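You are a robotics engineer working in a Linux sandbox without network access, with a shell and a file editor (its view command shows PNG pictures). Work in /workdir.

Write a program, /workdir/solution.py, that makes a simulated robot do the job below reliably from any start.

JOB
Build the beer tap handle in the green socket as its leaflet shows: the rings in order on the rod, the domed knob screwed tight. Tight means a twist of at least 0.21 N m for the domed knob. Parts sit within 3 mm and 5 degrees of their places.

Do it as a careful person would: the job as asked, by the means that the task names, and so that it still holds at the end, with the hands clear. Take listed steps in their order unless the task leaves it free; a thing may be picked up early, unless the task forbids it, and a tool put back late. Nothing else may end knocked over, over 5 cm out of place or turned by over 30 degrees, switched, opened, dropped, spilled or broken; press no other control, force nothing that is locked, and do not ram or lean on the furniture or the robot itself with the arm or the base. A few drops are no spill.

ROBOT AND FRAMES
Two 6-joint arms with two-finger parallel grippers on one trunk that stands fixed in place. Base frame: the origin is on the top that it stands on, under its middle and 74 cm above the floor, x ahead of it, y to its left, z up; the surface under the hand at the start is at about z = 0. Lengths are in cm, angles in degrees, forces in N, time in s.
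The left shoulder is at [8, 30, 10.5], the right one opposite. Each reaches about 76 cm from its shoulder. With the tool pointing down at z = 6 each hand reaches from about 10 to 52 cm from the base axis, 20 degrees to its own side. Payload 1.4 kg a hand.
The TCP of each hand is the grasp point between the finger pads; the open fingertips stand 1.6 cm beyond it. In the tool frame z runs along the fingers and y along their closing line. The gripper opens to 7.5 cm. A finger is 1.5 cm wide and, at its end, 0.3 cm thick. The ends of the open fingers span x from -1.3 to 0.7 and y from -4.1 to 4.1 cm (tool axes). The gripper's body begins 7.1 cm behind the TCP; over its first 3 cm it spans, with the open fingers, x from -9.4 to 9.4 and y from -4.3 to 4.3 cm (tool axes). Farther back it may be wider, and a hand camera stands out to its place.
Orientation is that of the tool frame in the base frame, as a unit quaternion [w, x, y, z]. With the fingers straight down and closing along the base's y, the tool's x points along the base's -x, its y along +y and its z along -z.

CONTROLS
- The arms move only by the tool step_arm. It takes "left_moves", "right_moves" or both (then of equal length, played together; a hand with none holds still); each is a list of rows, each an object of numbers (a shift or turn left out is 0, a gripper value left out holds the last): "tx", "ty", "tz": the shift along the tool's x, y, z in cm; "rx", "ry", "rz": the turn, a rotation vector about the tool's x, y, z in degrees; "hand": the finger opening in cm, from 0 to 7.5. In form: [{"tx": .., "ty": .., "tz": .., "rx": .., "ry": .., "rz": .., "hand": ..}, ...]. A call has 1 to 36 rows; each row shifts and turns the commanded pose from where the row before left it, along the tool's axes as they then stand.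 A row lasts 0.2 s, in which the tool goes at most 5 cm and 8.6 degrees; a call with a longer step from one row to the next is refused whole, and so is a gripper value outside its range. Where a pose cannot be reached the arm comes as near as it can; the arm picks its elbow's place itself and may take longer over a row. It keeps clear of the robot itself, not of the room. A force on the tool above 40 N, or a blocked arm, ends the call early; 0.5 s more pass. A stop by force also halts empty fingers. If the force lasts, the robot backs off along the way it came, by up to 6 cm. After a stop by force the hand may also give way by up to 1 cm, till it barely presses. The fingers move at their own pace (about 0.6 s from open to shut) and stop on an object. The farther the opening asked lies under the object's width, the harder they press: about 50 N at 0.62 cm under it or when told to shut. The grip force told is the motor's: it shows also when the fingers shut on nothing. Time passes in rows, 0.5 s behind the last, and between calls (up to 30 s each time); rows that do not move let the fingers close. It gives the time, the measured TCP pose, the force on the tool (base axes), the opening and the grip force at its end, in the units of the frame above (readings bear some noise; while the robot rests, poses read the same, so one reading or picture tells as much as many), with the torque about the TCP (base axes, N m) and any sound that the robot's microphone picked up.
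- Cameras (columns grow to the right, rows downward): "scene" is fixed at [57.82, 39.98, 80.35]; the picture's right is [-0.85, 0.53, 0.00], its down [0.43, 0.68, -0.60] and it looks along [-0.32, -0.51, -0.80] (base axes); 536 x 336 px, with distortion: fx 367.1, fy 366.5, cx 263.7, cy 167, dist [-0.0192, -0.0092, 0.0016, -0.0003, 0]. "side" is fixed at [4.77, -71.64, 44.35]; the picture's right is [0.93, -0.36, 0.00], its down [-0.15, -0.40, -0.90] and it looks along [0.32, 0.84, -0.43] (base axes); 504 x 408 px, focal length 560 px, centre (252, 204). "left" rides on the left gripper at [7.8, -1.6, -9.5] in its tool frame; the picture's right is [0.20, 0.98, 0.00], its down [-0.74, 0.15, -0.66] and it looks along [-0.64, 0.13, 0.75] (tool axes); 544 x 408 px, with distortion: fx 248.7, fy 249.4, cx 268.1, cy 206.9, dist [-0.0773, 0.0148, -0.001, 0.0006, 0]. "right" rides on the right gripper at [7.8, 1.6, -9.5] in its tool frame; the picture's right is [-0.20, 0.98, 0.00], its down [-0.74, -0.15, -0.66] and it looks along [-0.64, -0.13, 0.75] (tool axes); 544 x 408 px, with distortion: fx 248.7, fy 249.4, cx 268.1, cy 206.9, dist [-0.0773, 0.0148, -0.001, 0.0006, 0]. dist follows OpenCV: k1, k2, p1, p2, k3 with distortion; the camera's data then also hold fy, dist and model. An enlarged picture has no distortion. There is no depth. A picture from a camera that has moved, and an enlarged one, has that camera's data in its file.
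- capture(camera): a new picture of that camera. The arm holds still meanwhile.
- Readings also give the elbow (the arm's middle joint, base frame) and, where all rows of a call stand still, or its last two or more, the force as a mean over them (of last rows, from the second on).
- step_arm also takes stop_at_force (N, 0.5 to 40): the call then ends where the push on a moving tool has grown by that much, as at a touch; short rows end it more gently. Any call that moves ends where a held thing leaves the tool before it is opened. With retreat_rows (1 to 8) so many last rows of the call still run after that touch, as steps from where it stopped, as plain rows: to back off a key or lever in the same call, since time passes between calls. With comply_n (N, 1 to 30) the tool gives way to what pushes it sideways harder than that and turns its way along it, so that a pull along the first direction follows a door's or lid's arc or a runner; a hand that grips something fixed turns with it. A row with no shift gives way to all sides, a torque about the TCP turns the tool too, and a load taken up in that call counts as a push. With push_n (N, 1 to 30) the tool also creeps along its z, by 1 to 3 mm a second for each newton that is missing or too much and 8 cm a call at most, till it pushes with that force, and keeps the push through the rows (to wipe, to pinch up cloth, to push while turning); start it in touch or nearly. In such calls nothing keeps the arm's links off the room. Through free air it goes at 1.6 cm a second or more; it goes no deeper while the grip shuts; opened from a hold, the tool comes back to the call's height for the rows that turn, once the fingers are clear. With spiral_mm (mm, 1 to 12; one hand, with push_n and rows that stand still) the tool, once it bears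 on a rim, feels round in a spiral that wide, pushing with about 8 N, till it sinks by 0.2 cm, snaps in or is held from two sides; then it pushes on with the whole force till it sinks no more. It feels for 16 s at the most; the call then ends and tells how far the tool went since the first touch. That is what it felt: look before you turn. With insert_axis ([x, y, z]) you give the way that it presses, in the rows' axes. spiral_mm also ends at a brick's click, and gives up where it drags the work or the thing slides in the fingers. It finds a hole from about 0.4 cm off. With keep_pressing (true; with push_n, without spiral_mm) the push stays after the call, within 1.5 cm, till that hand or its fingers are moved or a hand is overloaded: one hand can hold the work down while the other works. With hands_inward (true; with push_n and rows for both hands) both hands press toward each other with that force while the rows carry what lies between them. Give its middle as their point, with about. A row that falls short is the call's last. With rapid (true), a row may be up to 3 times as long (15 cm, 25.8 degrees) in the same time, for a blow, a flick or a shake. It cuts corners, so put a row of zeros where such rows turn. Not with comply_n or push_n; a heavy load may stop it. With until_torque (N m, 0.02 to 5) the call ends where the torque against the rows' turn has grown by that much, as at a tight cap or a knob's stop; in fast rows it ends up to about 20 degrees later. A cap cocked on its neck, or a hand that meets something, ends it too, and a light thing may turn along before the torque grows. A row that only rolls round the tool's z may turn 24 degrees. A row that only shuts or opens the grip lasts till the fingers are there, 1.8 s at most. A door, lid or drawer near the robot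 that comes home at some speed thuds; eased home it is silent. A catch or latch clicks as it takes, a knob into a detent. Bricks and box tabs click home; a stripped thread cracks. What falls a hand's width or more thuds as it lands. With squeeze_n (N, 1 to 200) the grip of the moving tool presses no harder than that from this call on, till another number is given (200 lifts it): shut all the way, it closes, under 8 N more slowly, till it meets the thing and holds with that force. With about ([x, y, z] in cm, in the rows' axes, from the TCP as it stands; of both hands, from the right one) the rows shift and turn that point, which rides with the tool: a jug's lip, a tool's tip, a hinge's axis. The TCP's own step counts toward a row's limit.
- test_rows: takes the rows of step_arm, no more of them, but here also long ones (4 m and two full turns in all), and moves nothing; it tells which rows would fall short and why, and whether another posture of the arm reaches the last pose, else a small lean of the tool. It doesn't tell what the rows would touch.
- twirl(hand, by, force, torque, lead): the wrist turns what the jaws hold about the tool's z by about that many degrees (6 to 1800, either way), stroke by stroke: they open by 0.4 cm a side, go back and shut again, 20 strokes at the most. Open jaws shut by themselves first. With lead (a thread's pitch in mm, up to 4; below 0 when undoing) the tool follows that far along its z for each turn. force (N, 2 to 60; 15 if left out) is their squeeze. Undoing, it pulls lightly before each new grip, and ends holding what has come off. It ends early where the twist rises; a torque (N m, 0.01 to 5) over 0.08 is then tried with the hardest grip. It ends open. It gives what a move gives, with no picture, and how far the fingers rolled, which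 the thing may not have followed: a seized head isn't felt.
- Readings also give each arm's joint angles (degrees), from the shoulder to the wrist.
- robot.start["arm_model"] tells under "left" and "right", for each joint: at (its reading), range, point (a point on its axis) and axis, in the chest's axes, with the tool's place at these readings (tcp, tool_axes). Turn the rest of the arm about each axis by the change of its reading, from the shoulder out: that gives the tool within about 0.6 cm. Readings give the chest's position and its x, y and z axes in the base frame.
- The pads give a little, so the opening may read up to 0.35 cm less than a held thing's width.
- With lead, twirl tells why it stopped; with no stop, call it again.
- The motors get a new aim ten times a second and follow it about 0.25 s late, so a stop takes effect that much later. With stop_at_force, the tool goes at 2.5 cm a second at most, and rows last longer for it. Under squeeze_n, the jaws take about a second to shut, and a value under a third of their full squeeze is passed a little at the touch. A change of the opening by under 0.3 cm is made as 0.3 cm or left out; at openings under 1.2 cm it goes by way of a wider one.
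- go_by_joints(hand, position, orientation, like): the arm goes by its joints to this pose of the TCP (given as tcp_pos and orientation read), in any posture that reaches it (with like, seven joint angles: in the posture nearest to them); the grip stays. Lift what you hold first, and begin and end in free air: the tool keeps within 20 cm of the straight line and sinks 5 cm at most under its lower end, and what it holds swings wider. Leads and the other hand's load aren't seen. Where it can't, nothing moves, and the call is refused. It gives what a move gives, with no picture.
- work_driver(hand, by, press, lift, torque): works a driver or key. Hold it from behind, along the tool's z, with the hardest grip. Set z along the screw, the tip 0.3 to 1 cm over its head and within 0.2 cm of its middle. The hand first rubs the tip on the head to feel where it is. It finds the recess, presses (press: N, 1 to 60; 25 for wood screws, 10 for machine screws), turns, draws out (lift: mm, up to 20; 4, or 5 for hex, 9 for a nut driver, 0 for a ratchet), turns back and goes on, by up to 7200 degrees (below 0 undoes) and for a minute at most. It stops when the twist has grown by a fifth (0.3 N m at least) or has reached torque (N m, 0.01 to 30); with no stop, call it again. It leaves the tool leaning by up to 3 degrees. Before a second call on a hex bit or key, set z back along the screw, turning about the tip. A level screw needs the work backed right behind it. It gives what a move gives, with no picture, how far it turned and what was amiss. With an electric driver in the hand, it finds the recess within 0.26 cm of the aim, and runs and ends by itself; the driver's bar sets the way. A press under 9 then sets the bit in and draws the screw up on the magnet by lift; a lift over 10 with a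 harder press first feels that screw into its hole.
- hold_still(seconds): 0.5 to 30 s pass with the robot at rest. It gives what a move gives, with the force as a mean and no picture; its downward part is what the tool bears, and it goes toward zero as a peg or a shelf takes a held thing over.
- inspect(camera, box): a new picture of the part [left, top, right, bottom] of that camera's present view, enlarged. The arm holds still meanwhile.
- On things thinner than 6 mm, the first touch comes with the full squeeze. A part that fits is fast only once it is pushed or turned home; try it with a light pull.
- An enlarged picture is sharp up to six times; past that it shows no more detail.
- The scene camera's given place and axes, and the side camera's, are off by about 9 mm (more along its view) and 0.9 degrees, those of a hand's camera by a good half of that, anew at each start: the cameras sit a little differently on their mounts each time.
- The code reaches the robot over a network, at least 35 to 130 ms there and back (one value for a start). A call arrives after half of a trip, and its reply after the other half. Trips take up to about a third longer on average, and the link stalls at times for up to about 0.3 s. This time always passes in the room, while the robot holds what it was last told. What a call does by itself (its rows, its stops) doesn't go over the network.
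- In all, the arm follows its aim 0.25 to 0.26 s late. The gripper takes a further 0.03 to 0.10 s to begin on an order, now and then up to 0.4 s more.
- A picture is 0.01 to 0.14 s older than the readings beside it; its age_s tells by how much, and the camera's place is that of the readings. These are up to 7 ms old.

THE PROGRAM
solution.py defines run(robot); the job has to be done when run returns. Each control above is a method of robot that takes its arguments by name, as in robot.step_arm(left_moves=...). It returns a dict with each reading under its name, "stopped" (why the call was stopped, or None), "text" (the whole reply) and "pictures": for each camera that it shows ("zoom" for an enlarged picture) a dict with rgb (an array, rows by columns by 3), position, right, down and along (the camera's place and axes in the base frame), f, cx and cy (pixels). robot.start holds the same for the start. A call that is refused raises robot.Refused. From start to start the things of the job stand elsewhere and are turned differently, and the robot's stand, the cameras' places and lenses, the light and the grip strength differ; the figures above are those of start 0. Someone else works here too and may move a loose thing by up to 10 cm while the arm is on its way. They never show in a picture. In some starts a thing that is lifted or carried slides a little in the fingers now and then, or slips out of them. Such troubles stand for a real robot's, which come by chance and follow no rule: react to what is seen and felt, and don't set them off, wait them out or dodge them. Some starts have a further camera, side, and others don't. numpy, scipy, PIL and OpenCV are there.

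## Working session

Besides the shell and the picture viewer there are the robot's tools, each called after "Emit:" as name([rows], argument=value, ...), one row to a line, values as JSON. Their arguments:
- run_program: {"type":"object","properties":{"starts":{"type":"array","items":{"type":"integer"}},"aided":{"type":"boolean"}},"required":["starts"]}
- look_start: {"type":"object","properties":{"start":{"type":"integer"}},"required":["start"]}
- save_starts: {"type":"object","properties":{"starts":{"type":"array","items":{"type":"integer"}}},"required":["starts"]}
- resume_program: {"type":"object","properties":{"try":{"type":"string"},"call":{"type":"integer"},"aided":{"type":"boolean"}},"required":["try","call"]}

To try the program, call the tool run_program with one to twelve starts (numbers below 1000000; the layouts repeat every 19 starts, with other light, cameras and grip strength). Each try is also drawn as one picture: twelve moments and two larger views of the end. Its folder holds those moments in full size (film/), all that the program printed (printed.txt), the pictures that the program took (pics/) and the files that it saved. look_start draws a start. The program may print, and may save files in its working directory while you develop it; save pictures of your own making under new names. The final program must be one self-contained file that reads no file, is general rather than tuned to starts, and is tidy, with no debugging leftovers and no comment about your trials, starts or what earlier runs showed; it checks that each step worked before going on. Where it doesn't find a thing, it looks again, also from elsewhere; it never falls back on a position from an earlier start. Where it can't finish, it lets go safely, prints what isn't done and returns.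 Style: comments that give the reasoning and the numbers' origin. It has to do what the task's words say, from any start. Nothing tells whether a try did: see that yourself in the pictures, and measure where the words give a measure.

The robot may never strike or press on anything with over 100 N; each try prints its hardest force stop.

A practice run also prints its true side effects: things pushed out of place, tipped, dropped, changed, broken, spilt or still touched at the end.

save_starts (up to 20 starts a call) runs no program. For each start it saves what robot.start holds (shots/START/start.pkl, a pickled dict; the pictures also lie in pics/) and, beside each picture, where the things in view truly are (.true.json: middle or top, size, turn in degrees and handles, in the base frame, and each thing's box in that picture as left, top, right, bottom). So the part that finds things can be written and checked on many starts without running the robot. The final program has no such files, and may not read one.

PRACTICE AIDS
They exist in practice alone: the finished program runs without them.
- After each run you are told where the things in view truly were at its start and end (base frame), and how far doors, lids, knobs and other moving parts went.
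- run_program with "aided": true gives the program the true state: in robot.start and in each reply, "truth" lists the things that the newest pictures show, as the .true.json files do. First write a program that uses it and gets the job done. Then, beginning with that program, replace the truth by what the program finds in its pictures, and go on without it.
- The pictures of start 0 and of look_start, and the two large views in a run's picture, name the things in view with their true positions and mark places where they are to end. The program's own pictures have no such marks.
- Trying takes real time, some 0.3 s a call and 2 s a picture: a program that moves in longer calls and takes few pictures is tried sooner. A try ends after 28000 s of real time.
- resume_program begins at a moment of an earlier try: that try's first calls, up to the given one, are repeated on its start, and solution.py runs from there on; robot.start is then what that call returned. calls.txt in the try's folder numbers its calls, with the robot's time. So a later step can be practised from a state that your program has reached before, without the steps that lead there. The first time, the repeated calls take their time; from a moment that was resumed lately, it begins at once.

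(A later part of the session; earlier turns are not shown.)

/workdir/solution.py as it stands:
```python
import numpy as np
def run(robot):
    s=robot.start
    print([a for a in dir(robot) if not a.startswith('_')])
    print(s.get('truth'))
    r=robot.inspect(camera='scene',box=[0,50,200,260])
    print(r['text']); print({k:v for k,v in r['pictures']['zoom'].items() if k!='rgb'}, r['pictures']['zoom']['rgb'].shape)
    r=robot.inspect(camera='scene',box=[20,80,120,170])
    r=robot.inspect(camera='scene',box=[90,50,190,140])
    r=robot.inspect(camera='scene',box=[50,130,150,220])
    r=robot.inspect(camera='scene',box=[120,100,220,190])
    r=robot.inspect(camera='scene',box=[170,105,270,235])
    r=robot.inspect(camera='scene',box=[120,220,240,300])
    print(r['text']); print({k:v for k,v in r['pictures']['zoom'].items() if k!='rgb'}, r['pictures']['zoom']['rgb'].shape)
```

Emit:
run_program(starts=[12], aided=true)

```text
start 12: the program ran to its end; ended at 0 s after 7 calls; force stops 0; side effects: none; picture: runs/002_start12/film.png
truly, at the start (base frame, cm): core rod middle [43.0, -22.0, 8.6], turned -70.0 degrees; brown foot ring middle [19.6, -9.1, 1.1], turned 11.0 degrees; pale ring middle [46.7, -13.4, 0.8], turned -100.0 degrees; red cone ring middle [41.2, 10.6, 1.2], turned 143.0 degrees; black ring middle [39.9, 2.8, 0.8], turned -153.0 degrees; label barrel middle [32.6, 2.2, 1.5], turned 73.0 degrees; oak shoulder ring middle [27.4, -32.2, 0.8], turned 83.0 degrees; domed knob middle [24.0, 4.8, 1.6], turned 89.0 degrees; wide green sleeve middle [41.5, 24.0, 3.8], turned 90.0 degrees; red sleeve middle [34.5, 33.0, 3.8], turned 90.0 degrees; black thumb nut middle [37.5, 46.0, 12.5], turned -90.0 degrees; clamp washer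 middle [37.5, 46.0, 10.7], turned 90.0 degrees; worn sleeve middle [37.5, 46.0, 6.2], turned 90.0 degrees; pale slat middle [21.9, -45.5, 2.3], turned 0.0 degrees; leaflet middle [61.9, 46.0, 13.3], turned -90.0 degrees; pale slat middle [21.9, -49.8, 2.3], turned 0.0 degrees
truly, at the end (base frame, cm): core rod middle [43.0, -22.0, 8.6], turned -70.0 degrees; brown foot ring middle [19.6, -9.1, 1.1], turned 11.0 degrees; pale ring middle [46.7, -13.4, 0.8], turned -100.0 degrees; red cone ring middle [41.2, 10.6, 1.2], turned 143.0 degrees; black ring middle [39.9, 2.8, 0.8], turned -153.0 degrees; label barrel middle [32.6, 2.2, 1.5], turned 73.0 degrees; oak shoulder ring middle [27.4, -32.2, 0.8], turned 83.0 degrees; domed knob middle [24.0, 4.8, 1.6], turned 89.0 degrees; wide green sleeve middle [41.5, 24.0, 3.8], turned 90.0 degrees; red sleeve middle [34.5, 33.0, 3.8], turned 90.0 degrees; black thumb nut middle [37.5, 46.0, 12.5], turned -90.0 degrees; clamp washer middle [37.5, 46.0, 10.7], turned 90.0 degrees; worn sleeve middle [37.5, 46.0, 6.2], turned 90.0 degrees; pale slat middle [21.9, -45.5, 2.3], turned 0.0 degrees; leaflet middle [61.9, 46.0, 13.3], turned -90.0 degrees; pale slat middle [21.9, -49.8, 2.3], turned 0.0 degrees
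, 'size': [2.9, 2.9, 2.2], 'yaw': 11.0, 'tilt': 0, 'foot_top_z': [0.0, 2.2]}, {'name': 'pale ring', 'centre': [46.7, -13.4, 0.8], 'size': [3.2, 3.2, 1.6], 'yaw': -100.0, 'tilt': 0, 'foot_top_z': [0.0, 1.6]}, {'name': 'red cone ring', 'centre': [41.2, 10.6, 1.2], 'size': [3.9, 3.9, 2.4], 'yaw': 143.0, 'tilt': 0, 'foot_top_z': [0.0, 2.4]}, {'name': 'black ring', 'centre': [39.9, 2.8, 0.8], 'size': [4.2, 4.2, 1.5], 'yaw': -153.0, 'tilt': 0, 'foot_top_z': [0.0, 1.5]}, {'name': 'label barrel', 'centre': [32.6, 2.2, 1.5], 'size': [4.2, 4.2, 3.0], 'yaw': 73.0, 'tilt': 0, 'foot_top_z': [0.0, 3.0]}, {'name': 'oak shoulder ring', 'centre': [27.4, -32.2, 0.8], 'size': [4.2, 4.2, 1.6], 'yaw': 83.0, 'tilt': 0, 'foot_top_z': [0.0, 1.6]}, {'name': 'domed knob', 'centre': [24.0, 4.8, 1.6], 'size': [3.2, 3.2, 3.2], 'yaw': 89.0, 'tilt': 0, 'foot_top_z': [0.0, 3.2]}, {'name': 'wide green sleeve', 'centre': [41.5, 24.0, 3.8], 'size': [5.6, 5.6, 7.5], 'yaw': 90.0, 'tilt': 0, 'foot_top_z': [0.0, 7.5]}, {'name': 'red sleeve', 'centre': [34.5, 33.0, 3.8], 'size': [4.3, 4.3, 7.5], 'yaw': 90.0, 'tilt': 0, 'foot_top_z': [0.0, 7.5]}, {'name': 'black thumb nut', 'centre': [37.5, 46.0, 12.5], 'size': [3.4, 3.4, 2.3], 'yaw': -90.0, 'tilt': 0, 'foot_top_z': [11.4, 13.7]}, {'name': 'clamp washer', 'centre': [37.5, 46.0, 10.7], 'size': [4.3, 4.3, 1.4], 'yaw': 90.0, 'tilt': 0, 'foot_top_z': [10.0, 11.4]}, {'name': 'worn sleeve', 'centre': [37.5, 46.0, 6.2], 'size': [4.3, 4.3, 7.5], 'yaw': 90.0, 'tilt': 0, 'foot_top_z': [2.4, 9.9]}, {'name': 'pale slat', 'centre': [21.9, -45.5, 2.3], 'size': [24.8, 1.2, 2.6], 'yaw': 0.0, 'tilt': 0, 'foot_top_z': [1.0, 3.6]}, {'name': 'leaflet', 'centre': [61.9, 46.0, 13.3], 'size': [42.0, 19.3, 26.5], 'yaw': -90.0, 'tilt': 0, 'foot_top_z': [0.0, 26.5]}, {'name': 'pale slat',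 'centre': [21.9, -49.8, 2.3], 'size': [24.8, 1.2, 2.6], 'yaw': 0.0, 'tilt': 0, 'foot_top_z': [1.0, 3.6]}]
1.56 times; it has an f, cx and cy of its own
{'position': array([-10.49,  41.21,  78.2 ]), 'right': array([-0.8264, -0.5631,  0.    ]), 'down': array([-0.3843,  0.564 , -0.7309]), 'along': array([ 0.4116, -0.604 , -0.6825]), 'f': 693.8, 'cx': 436.4, 'cy': 185.4, 'age_s': 0.095} (332, 536, 3)
4.13 times; it has an f, cx and cy of its own
{'position': array([-10.49,  41.21,  78.2 ]), 'right': array([-0.8264, -0.5631,  0.    ]), 'down': array([-0.3843,  0.564 , -0.7309]), 'along': array([ 0.4116, -0.604 , -0.6825]), 'f': 1832.6, 'cx': 614.1, 'cy': -219.0, 'age_s': 0.107} (332, 536, 3)
```

```bash
cd /workdir; ls -R runs/; head -c 1500 runs/002_start12/printed.txt; cat runs/002_start12/calls.txt; python3 -c "
from PIL import Image
import glob
fs=sorted(glob.glob('runs/002_start12/pics/*zoom*.png'))
W=Image.new('RGB',(536*3,332*3))
for i,f in enumerate(fs):
    W.paste(Image.open(f),((i%3)*536,(i//3)*332))
W.save('pics/a.png')
"
```

```text
runs/:
002_start12

runs/002_start12:
calls.txt
film
film.png
pics
printed.txt
solution.py

runs/002_start12/film:
00_0s.png
01_0s.png
02_0s.png
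03_0s.png
04_0s.png
05_0s.png
06_0s.png
07_0s.png
08_0s.png
09_0s.png
10_0s.png
11_0s.png

runs/002_start12/pics:
000_left.json
000_left.png
000_right.json
000_right.png
000_scene.json
000_scene.png
000_side.json
000_side.png
001_zoom.json
001_zoom.png
002_zoom.json
002_zoom.png
003_zoom.json
003_zoom.png
004_zoom.json
004_zoom.png
005_zoom.json
005_zoom.png
006_zoom.json
006_zoom.png
007_zoom.json
007_zoom.png
['Refused', 'start']
[{'name': 'core rod', 'centre': [43.0, -22.0, 8.6], 'size': [2.5, 2.5, 16.4], 'yaw': -70.0, 'tilt': 0, 'foot_top_z': [0.4, 16.8]}, {'name': 'brown foot ring', 'centre': [19.6, -9.1, 1.1], 'size': [2.9, 2.9, 2.2], 'yaw': 11.0, 'tilt': 0, 'foot_top_z': [0.0, 2.2]}, {'name': 'pale ring', 'centre': [46.7, -13.4, 0.8], 'size': [3.2, 3.2, 1.6], 'yaw': -100.0, 'tilt': 0, 'foot_top_z': [0.0, 1.6]}, {'name': 'red cone ring', 'centre': [41.2, 10.6, 1.2], 'size': [3.9, 3.9, 2.4], 'yaw': 143.0, 'tilt': 0, 'foot_top_z': [0.0, 2.4]}, {'name': 'black ring', 'centre': [39.9, 2.8, 0.8], 'size': [4.2, 4.2, 1.5], 'yaw': -153.0, 'tilt': 0, 'foot_top_z': [0.0, 1.5]}, {'name': 'label barrel', 'centre': [32.6, 2.2, 1.5], 'size': [4.2, 4.2, 3.0], 'yaw': 73.0, 'tilt': 0, 'foot_top_z': [0.0, 3.0]}, {'name': 'oak shoulder ring', 'centre': [27.4, -32.2, 0.8], 'size': [4.2, 4.2, 1.6], 'yaw': 83.0, 'tilt': 0, 'foot_top_z': [0.0, 1.6]}, {'name': 'domed knob', 'centre': [24.0, 4.8, 1.6], 'size': [3.2, 3.2, 3.2], 'yaw': 89.0, 'tilt': 0, 'foot_top_z': [0.0, 3.2]}, {'name': 'wide green sleeve', 'centre': [41.5, 24.0, 3.8], 'size': [5.6, 5.6, 7.5], 'yaw': 90.0, 'tilt': 0, 'foot_top_z': [0.0, 7.5]}, {'name': 'red sleeve', 'centre': [34.5, 33.0, 3.8], 'size': [4.3, 4.3, 7.5], 'yaw': 90.0, 'tilt': 0, 'foot_top_z': [0.0, 7.5]}, {'name': 'black thumb nut', 'centre': [37.5, 46.0, 12.5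], 'size': [3.4, 3.4, 2.3], 'yaw': -90.0, 'tilt': 0, 'foot_top_z': [11.4, 13.7]}, {'name': 'clamp washer', 'centre1 0.1 s inspect
2 0.1 s inspect
3 0.2 s inspect
4 0.2 s inspect
5 0.3 s inspect
6 0.4 s inspect
7 0.4 s inspect
```

View /workdir/pics/a.png

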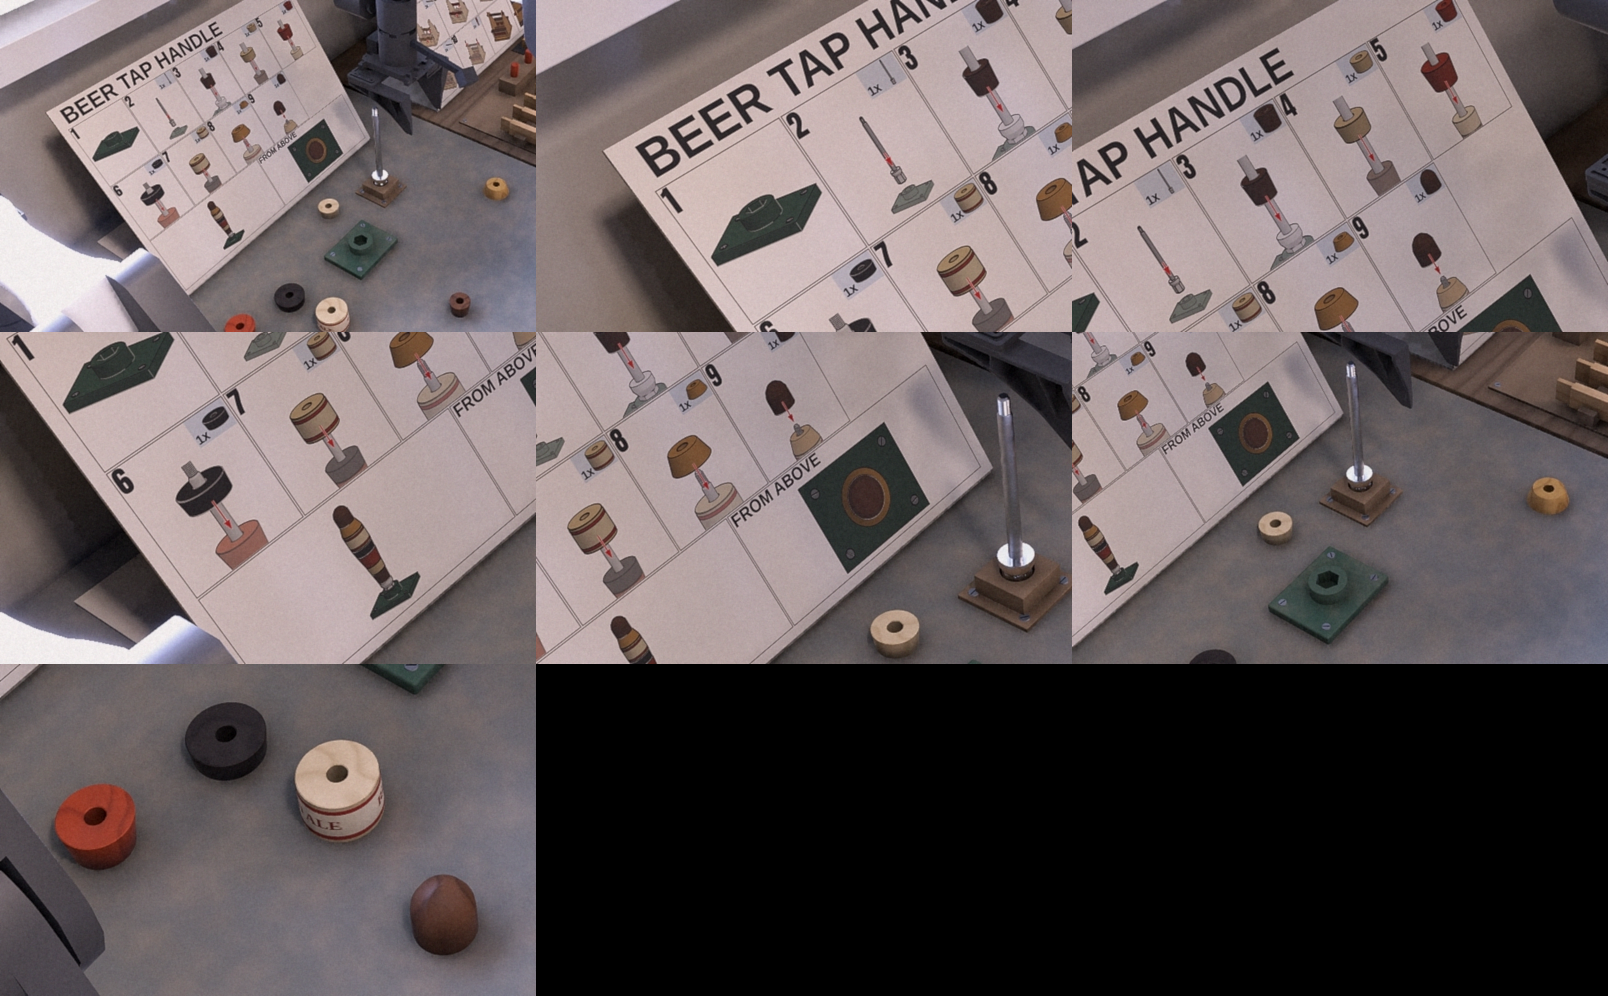

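View /workdir/runs/002_start12/film.png

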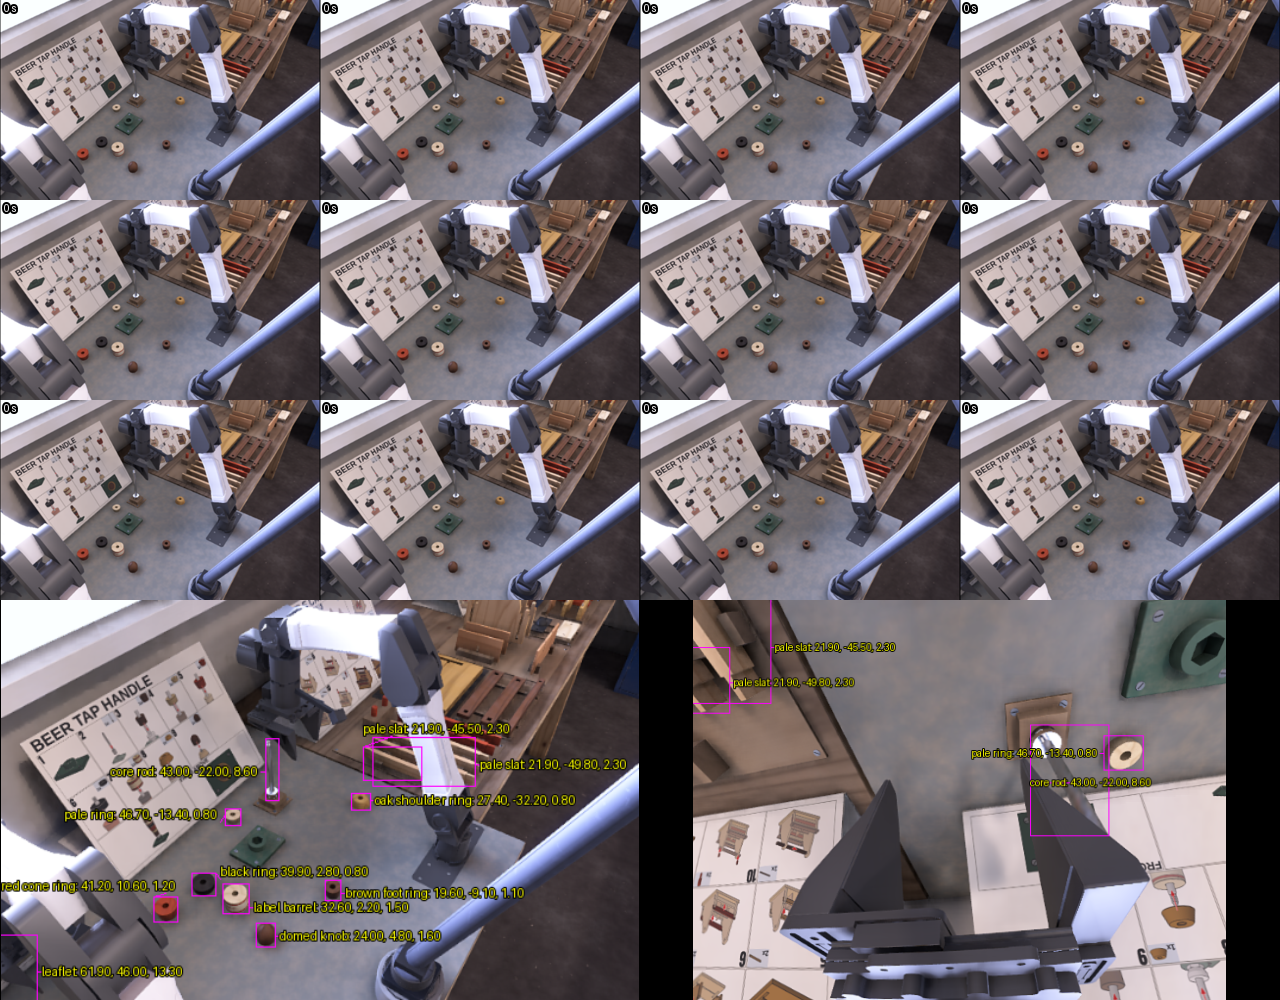

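```bash
cd /workdir; mkdir -p dev; cat > dev/lib0.py <<'E'
import numpy as np, pickle, time
from scipy.spatial.transform import Rotation as Rot
np.set_printoptions(precision=2,suppress=True,linewidth=160)
def q2R(q): return Rot.from_quat([q[1],q[2],q[3],q[0]]).as_matrix()
def R2q(R):
    q=Rot.from_matrix(R).as_quat(); return [q[3],q[0],q[1],q[2]]
DOWN=np.diag([-1.,1,-1])
def Rz(a): return Rot.from_euler('z',a,degrees=True).as_matrix()
def Ry(a): return Rot.from_euler('y',a,degrees=True).as_matrix()
def Rx(a): return Rot.from_euler('x',a,degrees=True).as_matrix()
def ori(yaw=0,tilt=0): return Rz(yaw)@Ry(-tilt)@DOWN   # tilt>0: fingers point outward
LOG=[]
class Bot:
    def __init__(s,robot):
        s.r=robot; s.last=robot.start
        s.cmd={h:s.pose(h) for h in('left','right')}
        LOG.append(('start',{},robot.start,None))
    def pose(s,h): return np.array(s.last[h+'_tcp_pos']),q2R(s.last[h+'_orientation'])
    def call(s,name,tag=None,**k):
        r=getattr(s.r,name)(**k)
        if 'left_tcp_pos' in r: s.last=r
        LOG.append((name,k,r,tag)); return r
    def rows(s,h,p,R,step=3.,ang=7.,n=None):
        p0,R0=s.cmd[h]; p=np.array(p,float)
        rv=Rot.from_matrix(R0.T@R).as_rotvec()
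        n=n or max(1,int(np.ceil(max(np.linalg.norm(p-p0)/step,np.degrees(np.linalg.norm(rv))/ang))))
        out=[]
        for i in range(n):
            Ri=R0@Rot.from_rotvec(rv*i/n).as_matrix()
            t=Ri.T@(p-p0)/n; a=np.degrees(rv)/n
            out.append(dict(tx=t[0],ty=t[1],tz=t[2],rx=a[0],ry=a[1],rz=a[2]))
        return [{k:float(v) for k,v in r.items()} for r in out]
    def move(s,h,p,R=None,hand=None,step=3.,n=None,quiet=False,**k):
        R=s.cmd[h][1] if R is None else R
        rows=s.rows(h,p,R,step,n=n)
        if hand is not None: rows[0]['hand']=hand
        for i in range(0,len(rows),36):
            r=s.call('step_arm',**{h+'_moves':rows[i:i+36]},**k)
        s.cmd[h]=(np.array(p,float),R)
        pp,RR=s.pose(h)
        if not quiet: print(h,'cmd',np.array(p,float),'err',pp-p,'rot',np.degrees(Rot.from_matrix(RR@R.T).as_rotvec()),'F',r[h+'_wrist_force'],'w',r[h+'_gripper_width'],r['stopped'],list(r.get('pictures',{})))
        return r
    def save(s): pickle.dump(LOG,open('log.pkl','wb'))
E
cat > dev/exp1.py <<'E'
def run(robot):
    b=Bot(robot)
    r=b.move('right',b.cmd['right'][0]+[0,0,10]); print(r['text'])
    b.move('left',b.cmd['left'][0]+[0,0,10])
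    for i in range(3): b.move('right',b.cmd['right'][0])
    for i in range(6): b.move('right',b.cmd['right'][0]+[-0.1,0,0])
    for i in range(6): b.move('right',b.cmd['right'][0]+[0,0.1,0])
    for i in range(6): b.move('right',b.cmd['right'][0]+[0,0,-0.1])
    b.move('right',[28,-20,22],ori(0,0))
    b.move('right',[28,0,22],ori(0,0))
    b.move('left',[28,24,16],ori(-90,30))
    b.call('capture',camera='left')
    b.call('inspect',camera='left',box=[100,0,444,408])
    b.move('right',[36,-10,12],ori(0,0))
    r=b.call('capture',camera='right'); print(r['text'])
    b.call('inspect',camera='right',box=[180,20,360,200])
    b.call('capture',camera='left')
    b.call('capture',camera='side')
    b.call('capture',camera='scene')
    r=b.call('test_rows',right_moves=[dict(tx=-30)]); print(r)
    b.save()
E
cat dev/lib0.py dev/exp1.py > solution.py
```

```text
(no output)
```

Emit:
run_program(starts=[12], aided=true)

```text
start 12: the program ran to its end; ended at 27 s after 35 calls; force stops 0; side effects: none; picture: runs/003_start12/film.png
truly, at the start (base frame, cm): core rod middle [43.0, -22.0, 8.6], turned -70.0 degrees; brown foot ring middle [19.6, -9.1, 1.1], turned 11.0 degrees; pale ring middle [46.7, -13.4, 0.8], turned -100.0 degrees; red cone ring middle [41.2, 10.6, 1.2], turned 143.0 degrees; black ring middle [39.9, 2.8, 0.8], turned -153.0 degrees; label barrel middle [32.6, 2.2, 1.5], turned 73.0 degrees; oak shoulder ring middle [27.4, -32.2, 0.8], turned 83.0 degrees; domed knob middle [24.0, 4.8, 1.6], turned 89.0 degrees; wide green sleeve middle [41.5, 24.0, 3.8], turned 90.0 degrees; red sleeve middle [34.5, 33.0, 3.8], turned 90.0 degrees; black thumb nut middle [37.5, 46.0, 12.5], turned -90.0 degrees; clamp washer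 middle [37.5, 46.0, 10.7], turned 90.0 degrees; worn sleeve middle [37.5, 46.0, 6.2], turned 90.0 degrees; pale slat middle [21.9, -45.5, 2.3], turned 0.0 degrees; leaflet middle [61.9, 46.0, 13.3], turned -90.0 degrees; pale slat middle [21.9, -49.8, 2.3], turned 0.0 degrees
truly, at the end (base frame, cm): core rod middle [43.0, -22.0, 8.6], turned -70.0 degrees; brown foot ring middle [19.6, -9.1, 1.1], turned 11.0 degrees; pale ring middle [46.7, -13.4, 0.8], turned -100.0 degrees; red cone ring middle [41.2, 10.6, 1.2], turned 143.0 degrees; black ring middle [39.9, 2.8, 0.8], turned -153.0 degrees; label barrel middle [32.6, 2.2, 1.5], turned 73.0 degrees; oak shoulder ring middle [27.4, -32.2, 0.8], turned 83.0 degrees; domed knob middle [24.0, 4.8, 1.6], turned 89.0 degrees; red sleeve middle [34.5, 33.0, 3.8], turned 90.0 degrees; wide green sleeve middle [41.5, 24.0, 3.8], turned 90.0 degrees; worn sleeve middle [37.5, 46.0, 6.2], turned 90.0 degrees; black thumb nut middle [37.5, 46.0, 12.5], turned -90.0 degrees; leaflet middle [61.9, -10.0, 13.3], turned -90.0 degrees; pale slat middle [21.9, -45.5, 2.3], turned 0.0 degrees; leaflet middle [61.9, 46.0, 13.3], turned -90.0 degrees; pale slat middle [21.9, -49.8, 2.3], turned 0.0 degrees
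aken
{'stopped': None, 'text': 'right hand would fall short: row 1 (row 1: joint 4 at its end (1 is at the shoulder); short by 18.6 cm and 0.0 degrees; no clear posture reaches the last pose from here)', 'right hand would fall short': 'row 1 (row 1: joint 4 at its end (1 is at the shoulder); short by 18.6 cm and 0.0 degrees; no clear posture reaches the last pose from here)', 'truth': [{'name': 'core rod', 'centre': [43.0, -22.0, 8.6], 'size': [2.5, 2.5, 16.4], 'yaw': -70.0, 'tilt': 0, 'foot_top_z': [0.4, 16.8]}, {'name': 'brown foot ring', 'centre': [19.6, -9.1, 1.1], 'size': [2.9, 2.9, 2.2], 'yaw': 11.0, 'tilt': 0, 'foot_top_z': [0.0, 2.2]}, {'name': 'pale ring', 'centre': [46.7, -13.4, 0.8], 'size': [3.2, 3.2, 1.6], 'yaw': -100.0, 'tilt': 0, 'foot_top_z': [0.0, 1.6]}, {'name': 'red cone ring', 'centre': [41.2, 10.6, 1.2], 'size': [3.9, 3.9, 2.4], 'yaw': 143.0, 'tilt': 0, 'foot_top_z': [0.0, 2.4]}, {'name': 'black ring', 'centre': [39.9, 2.8, 0.8], 'size': [4.2, 4.2, 1.5], 'yaw': -153.0, 'tilt': 0, 'foot_top_z': [0.0, 1.5]}, {'name': 'label barrel', 'centre': [32.6, 2.2, 1.5], 'size': [4.2, 4.2, 3.0], 'yaw': 73.0, 'tilt': 0, 'foot_top_z': [0.0, 3.0]}, {'name': 'oak shoulder ring', 'centre': [27.4, -32.2, 0.8], 'size': [4.2, 4.2, 1.6], 'yaw': 83.0, 'tilt': 0, 'foot_top_z': [0.0, 1.6]}, {'name': 'domed knob', 'centre': [24.0, 4.8, 1.6], 'size': [3.2, 3.2, 3.2], 'yaw': 89.0, 'tilt': 0, 'foot_top_z': [0.0, 3.2]}, {'name': 'red sleeve', 'centre': [34.5, 33.0, 3.8], 'size': [4.3, 4.3, 7.5], 'yaw': 90.0, 'tilt': 0, 'foot_top_z': [0.0, 7.5]}, {'name': 'wide green sleeve', 'centre': [41.5, 24.0, 3.8], 'size': [5.6, 5.6, 7.5], 'yaw': 90.0, 'tilt': 0, 'foot_top_z': [0.0, 7.5]}, {'name': 'worn sleeve', 'centre': [37.5, 46.0, 6.2], 'size': [4.3, 4.3, 7.5], 'yaw': 90.0, 'tilt': 0, 'foot_top_z':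 [2.4, 9.9]}, {'name': 'black thumb nut', 'centre': [37.5, 46.0, 12.5], 'size': [3.4, 3.4, 2.3], 'yaw': -90.0, 'tilt': 0, 'foot_top_z': [11.4, 13.7]}, {'name': 'leaflet', 'centre': [61.9, -10.0, 13.3], 'size': [42.0, 19.3, 26.5], 'yaw': -90.0, 'tilt': 0, 'foot_top_z': [0.0, 26.5]}, {'name': 'pale slat', 'centre': [21.9, -45.5, 2.3], 'size': [24.8, 1.2, 2.6], 'yaw': 0.0, 'tilt': 0, 'foot_top_z': [1.0, 3.6]}, {'name': 'leaflet', 'centre': [61.9, 46.0, 13.3], 'size': [42.0, 19.3, 26.5], 'yaw': -90.0, 'tilt': 0, 'foot_top_z': [0.0, 26.5]}, {'name': 'pale slat', 'centre': [21.9, -49.8, 2.3], 'size': [24.8, 1.2, 2.6], 'yaw': 0.0, 'tilt': 0, 'foot_top_z': [1.0, 3.6]}], 'pictures': {}}
```

```bash
cd /workdir; cut -c1-260 runs/003_start12/printed.txt | head -90; ls runs/003_start12 runs/003_start12/pics
```

```text
right cmd [ 39.65 -29.49  22.46] err [-0.24  0.   -7.48] rot [-0.   -0.11 -0.  ] F [-3.9, 0.2, -2.9] w 7.51 None []
time: 1.0
left_tcp_pos: [39.84, 29.46, 12.12]
left_orientation: [0.0, 0.001, 1.0, -0.004]
left_wrist_force: [0.3, 0.2, 0.0]
left_torque: [-0.01, 0.02, -0.03]
left_gripper_width: 7.51
left_finger_force: 0.0
left_joint angles: [0.6, 24.8, 0.0, 75.2, 80.0, 89.5, 0.5]
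left_elbow: [19.11, 29.89, 34.51]
right_tcp_pos: [39.41, -29.49, 14.98]
right_orientation: [-0.008, 0.001, 1.0, 0.004]
right_wrist_force: [-3.9, 0.2, -2.9]
right_torque: [0.03, -0.03, 0.0]
right_gripper_width: 7.51
right_finger_force: 0.0
right_joint angles: [0.5, 25.5, 0.0, 67.8, 87.6, 89.5, 0.6]
right_elbow: [19.41, -29.92, 34.29]
right hand out of reach, approached as far as the arm can: row 2 (row 2: joint 4 at its end (1 is at the shoulder); short by 2.5 cm and 0.0 degrees)
right joints allow a turn about the tool's z of: [120.0, -120.0]
chest position: [0.0, -0.01, 10.51]
chest axes: [[1.0, 0.0, 0.0], [0.0, 1.0, 0.0], [0.0, 0.0, 1.0]]
left cmd [39.84 29.48 22.12] err [ 0.09 -0.02 -6.67] rot [-0.   -1.26  0.01] F [-2.4, -0.3, -2.4] w 7.51 None []
right cmd [ 39.65 -29.49  22.46] err [-0.23  0.   -7.47] rot [ 0.   -0.12  0.11] F [-2.5, -0.1, -2.2] w 7.51 None []
right cmd [ 39.65 -29.49  22.46] err [-0.23  0.   -7.47] rot [-0.   -0.23 -0.  ] F [-4.0, -0.3, -2.6] w 7.51 None []
right cmd [ 39.65 -29.49  22.46] err [-0.22  0.   -7.47] rot [-0.   -0.23 -0.  ] F [-3.2, 0.2, -2.2] w 7.51 None []
right cmd [ 39.55 -29.49  22.46] err [-0.12 -0.02 -7.46] rot [-0.   -0.23 -0.  ] F [-2.0, -0.4, 0.1] w 7.51 None []
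right cmd [ 39.45 -29.49  22.46] err [-0.02 -0.03 -7.46] rot [-0.   -0.23 -0.  ] F [-0.6, -0.3, -0.2] w 7.51 None []
right cmd [ 39.35 -29.49  22.46] err [ 0.08 -0.03 -7.46] rot [-0.   -0.23 -0.  ] F [3.4, 0.4, 0.6] w 7.51 None []
right cmd [ 39.25 -29.49  22.46] err [ 0.17 -0.05 -7.47] rot [-0.   -0.23 -0.  ] F [2.8, -0.5, 1.6] w 7.51 None []
right cmd [ 39.15 -29.49  22.46] err [ 0.05 -0.03 -7.68] rot [0.   0.34 0.  ] F [1.6, 0.9, -0.1] w 7.51 None []
right cmd [ 39.05 -29.49  22.46] err [ 0.15 -0.03 -7.67] rot [0.   0.34 0.  ] F [3.4, -0.5, 1.0] w 7.51 None []
right cmd [ 39.05 -29.39  22.46] err [ 0.11 -0.04 -7.72] rot [0.   0.46 0.12] F [2.8, -0.7, 1.1] w 7.51 None []
right cmd [ 39.05 -29.29  22.46] err [ 0.11 -0.09 -7.72] rot [0.   0.46 0.12] F [2.0, -0.5, -0.6] w 7.51 None []
right cmd [ 39.05 -29.19  22.46] err [ 0.12 -0.19 -7.72] rot [0.   0.46 0.12] F [2.4, 0.5, 0.3] w 7.51 None []
right cmd [ 39.05 -29.09  22.46] err [ 0.05 -0.23 -7.75] rot [0.   0.57 0.12] F [4.0, -0.6, 1.8] w 7.51 None []
right cmd [ 39.05 -28.99  22.46] err [ 0.03 -0.19 -7.75] rot [0.   0.57 0.12] F [3.2, -1.3, 0.7] w 7.51 None []
right cmd [ 39.05 -28.89  22.46] err [ 0.05 -0.18 -7.76] rot [0.   0.57 0.12] F [3.0, -0.5, 0.5] w 7.51 None []
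right cmd [ 39.05 -28.89  22.36] err [ 0.04 -0.17 -7.71] rot [0.   0.57 0.12] F [0.1, -1.0, 0.8] w 7.51 None []
right cmd [ 39.05 -28.89  22.26] err [-0.03 -0.17 -7.73] rot [0.   0.69 0.12] F [4.4, 0.5, 1.9] w 7.51 None []
right cmd [ 39.05 -28.89  22.16] err [-0.04 -0.17 -7.63] rot [0.   0.69 0.12] F [4.5, -0.3, 1.3] w 7.51 None []
right cmd [ 39.05 -28.89  22.06] err [ 0.01 -0.16 -7.63] rot [0.   0.69 0.12] F [2.6, 0.3, 1.3] w 7.51 None []
right cmd [ 39.05 -28.89  21.96] err [-0.02 -0.18 -7.65] rot [0.   0.69 0.12] F [2.9, 0.3, 2.5] w 7.51 None []
right cmd [ 39.05 -28.89  21.86] err [-0.04 -0.19 -7.71] rot [0.   0.69 0.12] F [3.4, 0.6, 2.6] w 7.51 None []
right cmd [ 28. -20.  22.] err [ 0.2   0.   -7.51] rot [0.34 0.46 0.11] F [4.4, -0.5, 1.4] w 7.51 None []
right cmd [28.  0. 22.] err [-0.14 -0.44 -7.32] rot [0.69 0.   0.11] F [-4.0, -5.3, -3.0] w 7.51 None []
left cmd [28. 24. 16.] err [ 0.28  0.21 -6.69] rot [ 0.41 -0.44  0.54] F [2.3, -0.7, 0.5] w 7.51 None []
right cmd [ 36. -10.  12.] err [ 0.05  0.11 -6.74] rot [ 0.8  -0.92 -0.11] F [0.5, 0.5, 1.5] w 7.51 None []
taken
{'stopped': None, 'text': 'right hand would fall short: row 1 (row 1: joint 4 at its end (1 is at the shoulder); short by 18.6 cm and 0.0 degrees; no clear posture reaches the last pose from here)', 'right hand would fall short': 'row 1 (row 1: joint 4 at its 
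runs/003_start12:
calls.txt
film
film.png
log.pkl
pics
printed.txt
solution.py

runs/003_start12/pics:
000_left.json
000_left.png
000_right.json
000_right.png
000_scene.json
000_scene.png
000_side.json
000_side.png
031_left.json
031_left.png
032_zoom.json
032_zoom.png
035_right.json
035_right.png
036_zoom.json
036_zoom.png
037_left.json
037_left.png
038_side.json
038_side.png
039_scene.json
039_scene.png
```

```bash
cd /workdir; cat > dev/sheet.py <<'E'
import sys,glob
from PIL import Image, ImageDraw
def sheet(fs,out='pics/a.png',cols=3,w=544,h=408):
    n=len(fs); W=Image.new('RGB',(w*min(cols,n),h*((n+cols-1)//cols)))
    for i,f in enumerate(fs):
        im=Image.open(f).convert('RGB') if isinstance(f,str) else Image.fromarray(f)
        k=min(w/im.width,h/im.height)
        if abs(k-1)>.02: im=im.resize((int(im.width*k),int(im.height*k)),Image.LANCZOS)
        ImageDraw.Draw(im).text((3,3),f.split('/')[-1] if isinstance(f,str) else str(i),fill=(255,255,0))
        W.paste(im,((i%cols)*w,(i//cols)*h))
    W.save(out)
if __name__=='__main__': sheet(sys.argv[1:])
E
python3 dev/sheet.py runs/003_start12/pics/03[1-9]*.png
```

```text
(no output)
```

View /workdir/pics/a.png

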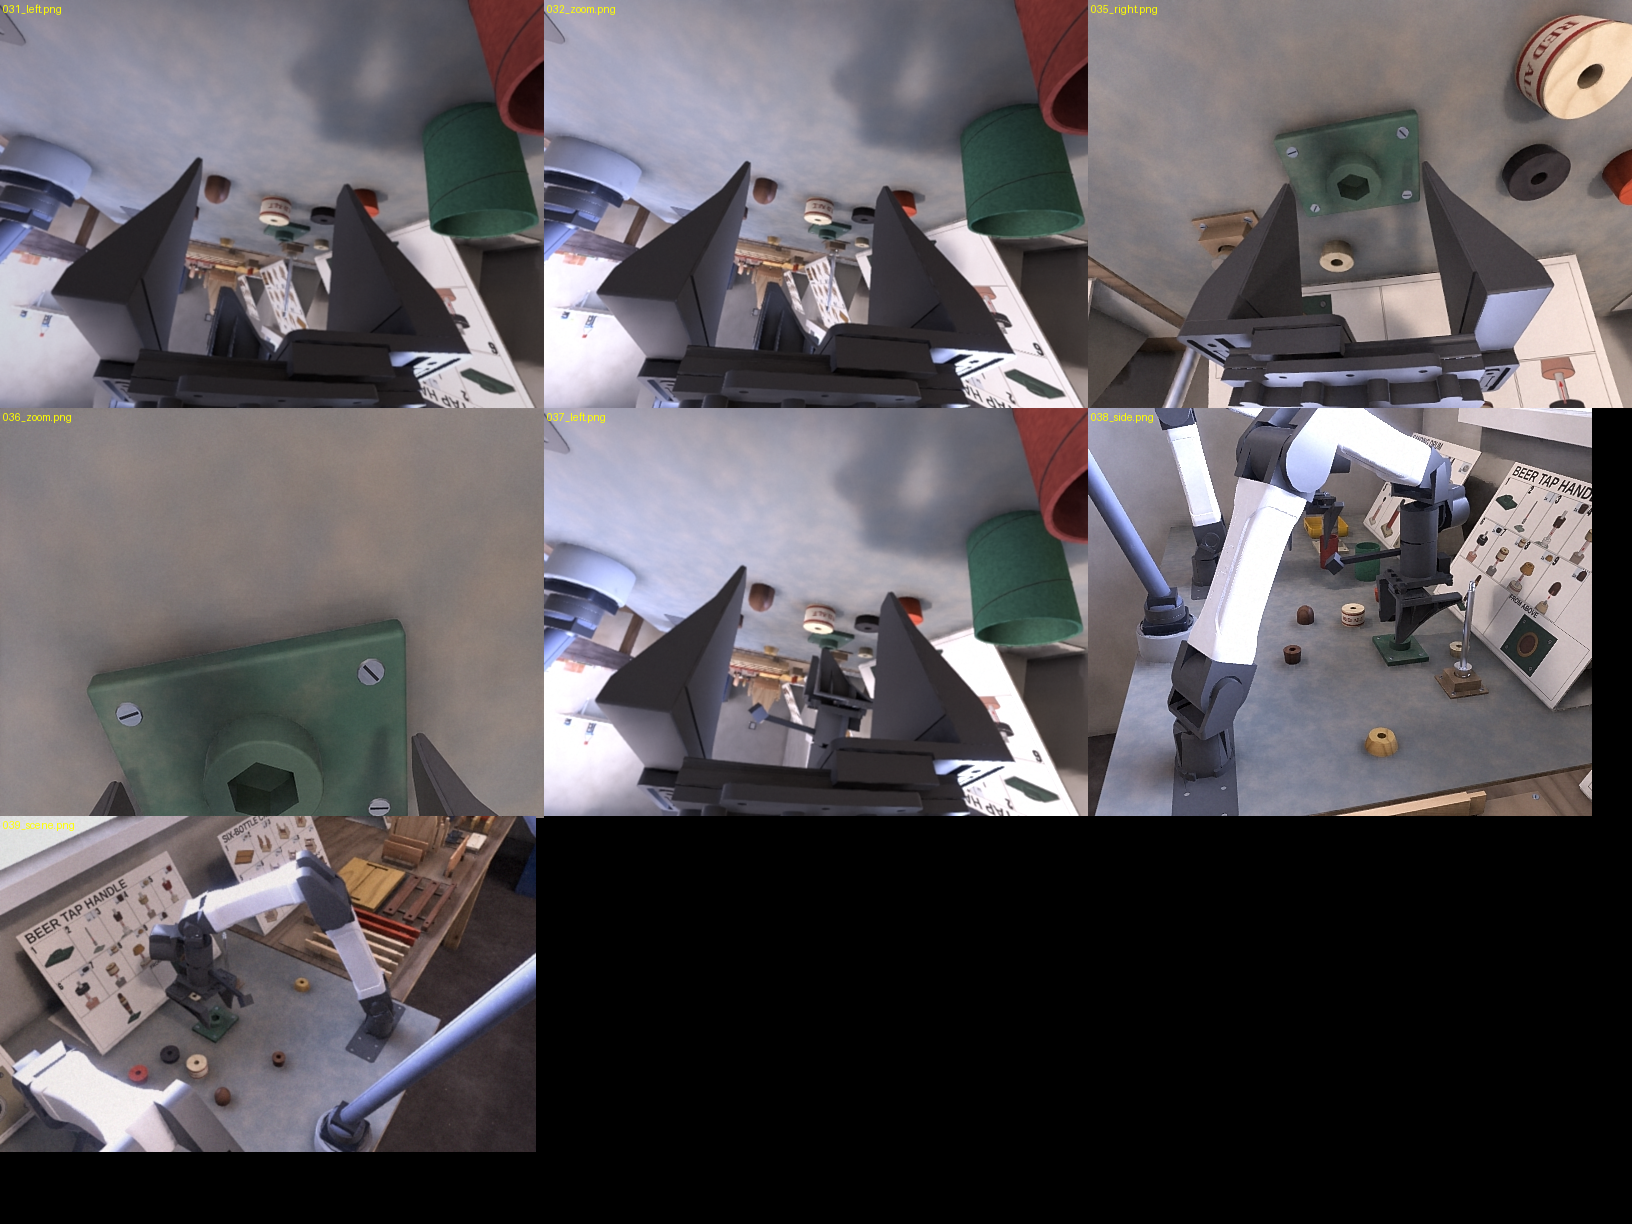

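```bash
cd /workdir; cat > dev/kin.py <<'E'
class Chain:
    IDX=[0,1,3,4,5,6]
    def __init__(s,start,hand):
        m=start['arm_model'][hand]; c=np.array(start['chest position']); A=np.array(start['chest axes']).T
        s.q0=np.array(m['at'])[s.IDX]; s.lo,s.hi=np.array(m['range'])[s.IDX].T
        s.pt=np.array(m['point'])[s.IDX]@A.T+c
        ax=np.array(m['axis'])[s.IDX]@A.T; s.ax=ax/np.linalg.norm(ax,axis=1)[:,None]
        s.p0=A@np.array(m['tcp'])+c
        U,_,V=np.linalg.svd(A@np.array(m['tool_axes']).T); s.R0=U@V
    def fk(s,q,jac=False):
        R=np.eye(3); t=np.zeros(3); A=[];P=[]
        Rs=Rot.from_rotvec(s.ax*np.radians(np.asarray(q)-s.q0)[:,None]).as_matrix()
        for i in range(6):
            A.append(R@s.ax[i]); P.append(R@s.pt[i]+t)
            t=t+R@(s.pt[i]-Rs[i]@s.pt[i]); R=R@Rs[i]
        p=R@s.p0+t
        if jac:
            A=np.array(A);P=np.array(P)
            return p,R@s.R0,A,P
        return p,R@s.R0
    def ik(s,p,R,q=None):
        q=s.q0.copy() if q is None else np.array(q,float)
        for it in range(60):
            pp,RR,A,P=s.fk(q,True)
            e=np.r_[p-pp,20*Rot.from_matrix(R@RR.T).as_rotvec()]
            if np.linalg.norm(e)<1e-3: break
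            J=np.vstack([np.cross(A,pp-P).T,20*A.T])
            d=np.degrees(np.linalg.solve(J.T@J+0.05*np.eye(6),J.T@e))
            q=q+d*min(1,20/np.abs(d).max())
        ok=np.linalg.norm(e)<0.02
        return q,(min((q-s.lo).min(),(s.hi-q).min()) if ok else -99)
E
cat > dev/t1.py <<'E'
exec(open('dev/lib0.py').read()); exec(open('dev/kin.py').read())
L=pickle.load(open('runs/003_start12/log.pkl','rb'))
st=L[0][2]; C={h:Chain(st,h) for h in('left','right')}
for n,k,r,t in L[::4]:
    if 'right_tcp_pos' in r:
        q=np.array(r['right_joint angles'])[Chain.IDX]; p,R=C['right'].fk(q)
        print(n,q,p-r['right_tcp_pos'],np.degrees(Rot.from_matrix(R@q2R(r['right_orientation']).T).as_rotvec()))
c=C['right']
print('margin; rows r, cols z')
for tilt in (0,10,20,30,40):
    print('tilt',tilt,'z=',[1,5,10,14,17,20,23,26,30])
    for r in (8,12,16,20,25,30,35,40,45,50,55,60,65):
        print(r,[int(c.ik(np.array([6+r,-30,z]),ori(0,tilt))[1]) for z in (1,5,10,14,17,20,23,26,30)])
E
python3 dev/t1.py
```

```text
start [ 0.5 25.4 73.6 82.  89.5  0.6] [-0.01 -0.04  0.05] [ 0.03 -0.03  0.01]
step_arm [ 0.5 25.5 67.7 87.6 89.5  0.6] [ 0.   -0.04  0.01] [ 0.03 -0.01  0.01]
step_arm [ 0.5 25.4 67.8 87.5 89.5  0.6] [-0.01 -0.01  0.02] [ 0.03 -0.11  0.01]
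step_arm [ 0.6 25.4 68.5 87.5 89.5  0.6] [ 0.02 -0.04  0.03] [ 0.02 -0.09 -0.  ]
step_arm [ 1.  25.3 68.7 87.5 89.5  1. ] [ 0.02 -0.03  0.05] [ 0.01 -0.1  -0.  ]
step_arm [ 1.2 25.2 69.4 87.1 89.5  1.2] [ 0.01 -0.02  0.  ] [ 0.   -0.02 -0.  ]
step_arm [20.3  2.9 97.2 80.1 89.5 20.3] [ 0.01 -0.01  0.  ] [ 0.06 -0.11 -0.11]
margin; rows r, cols z
tilt 0 z= [1, 5, 10, 14, 17, 20, 23, 26, 30]
8 [21, 19, 8, 0, -6, -12, -18, -24, -34]
12 [27, 25, 13, 4, -2, -8, -15, -21, -31]
16 [35, 28, 16, 7, 0, -6, -12, -20, -30]
20 [39, 29, 18, 8, 2, -4, -11, -19, -32]
25 [38, 29, 18, 9, 2, -5, -12, -21, -40]
30 [35, 26, 16, 6, 0, -8, -17, -30, -99]
35 [30, 22, 11, 1, -6, -16, -99, -99, -99]
40 [23, 15, 3, -9, -99, -99, -99, -99, -99]
45 [11, 0, -99, -99, -99, -99, -99, -99, -99]
50 [-99, -99, -99, -99, -99, -99, -99, -99, -99]
55 [-99, -99, -99, -99, -99, -99, -99, -99, -99]
60 [-99, -99, -99, -99, -99, -99, -99, -99, -99]
65 [-99, -99, -99, -99, -99, -99, -99, -99, -99]
tilt 10 z= [1, 5, 10, 14, 17, 20, 23, 26, 30]
8 [17, 20, 10, 2, -2, -8, -13, -19, -28]
12 [22, 28, 16, 8, 2, -3, -9, -15, -25]
16 [28, 33, 21, 13, 6, 0, -6, -12, -23]
20 [35, 37, 25, 16, 9, 2, -3, -11, -22]
25 [45, 38, 27, 18, 11, 4, -2, -10, -24]
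30 [47, 38, 27, 17, 10, 3, -4, -13, -99]
35 [44, 35, 24, 15, 8, 0, -9, -99, -99]
40 [38, 30, 19, 9, 1, -11, -99, -99, -99]
45 [31, 22, 10, -5, -99, -99, -99, -99, -99]
50 [17, -99, -99, -99, -99, -99, -99, -99, -99]
55 [-99, -99, -99, -99, -99, -99, -99, -99, -99]
60 [-99, -99, -99, -99, -99, -99, -99, -99, -99]
65 [-99, -99, -99, -99, -99, -99, -99, -99, -99]
tilt 20 z= [1, 5, 10, 14, 17, 20, 23, 26, 30]
8 [14, 19, 11, 5, 0, -4, -9, -14, -22]
12 [16, 25, 20, 12, 7, 1, -3, -9, -18]
16 [21, 29, 27, 18, 12, 6, 0, -5, -14]
20 [27, 34, 32, 23, 17, 10, 4, -2, -12]
25 [36, 42, 36, 27, 20, 14, 7, 0, -11]
30 [46, 49, 38, 29, 22, 15, 7, 0, -13]
35 [57, 48, 37, 28, 21, 14, 6, -3, -99]
40 [54, 45, 34, 25, 18, 10, 0, -99, -99]
45 [48, 40, 29, 19, 10, -3, -99, -99, -99]
50 [40, 31, 18, -99, -99, -99, -99, -99, -99]
55 [23, -99, -99, -99, -99, -99, -99, -99, -99]
60 [-99, -99, -99, -99, -99, -99, -99, -99, -99]
65 [-99, -99, -99, -99, -99, -99, -99, -99, -99]
tilt 30 z= [1, 5, 10, 14, 17, 20, 23, 26, 30]
8 [8, 14, 12, 8, 4, 0, -3, -8, -15]
12 [11, 20, 23, 16, 12, 7, 2, -2, -10]
16 [14, 23, 32, 24, 19, 13, 8, 2, -5]
20 [18, 26, 37, 30, 24, 18, 12, 6, -2]
25 [26, 33, 44, 36, 30, 23, 17, 10, 1]
30 [36, 42, 49, 40, 33, 26, 20, 12, 2]
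35 [47, 53, 50, 41, 34, 27, 20, 12, 0]
40 [59, 60, 49, 40, 33, 26, 18, 9, -99]
45 [65, 57, 46, 37, 30, 21, 12, -99, -99]
50 [59, 51, 40, 30, 21, 8, -99, -99, -99]
55 [50, 42, 29, -99, -99, -99, -99, -99, -99]
60 [15, -99, -99, -99, -99, -99, -99, -99, -99]
65 [-99, -99, -99, -99, -99, -99, -99, -99, -99]
tilt 40 z= [1, 5, 10, 14, 17, 20, 23, 26, 30]
8 [-9, 0, 9, 10, 8, 4, 1, -2, -8]
12 [6, 12, 19, 20, 16, 13, 8, 4, -2]
16 [7, 16, 28, 29, 25, 20, 15, 10, 3]
20 [10, 19, 30, 38, 32, 27, 21, 16, 8]
25 [17, 24, 35, 44, 39, 33, 27, 21, 12]
30 [26, 32, 42, 50, 45, 38, 32, 25, 16]
35 [36, 42, 50, 54, 47, 41, 34, 27, 17]
40 [48, 53, 61, 55, 48, 41, 34, 27, 15]
45 [60, 65, 63, 54, 47, 40, 32, 23, 7]
50 [75, 69, 59, 50, 43, 35, 26, 11, -99]
55 [71, 63, 52, 43, 34, 22, -99, -99, -99]
60 [58, 51, 36, -99, -99, -99, -99, -99, -99]
65 [-99, -99, -99, -99, -99, -99, -99, -99, -99]
```

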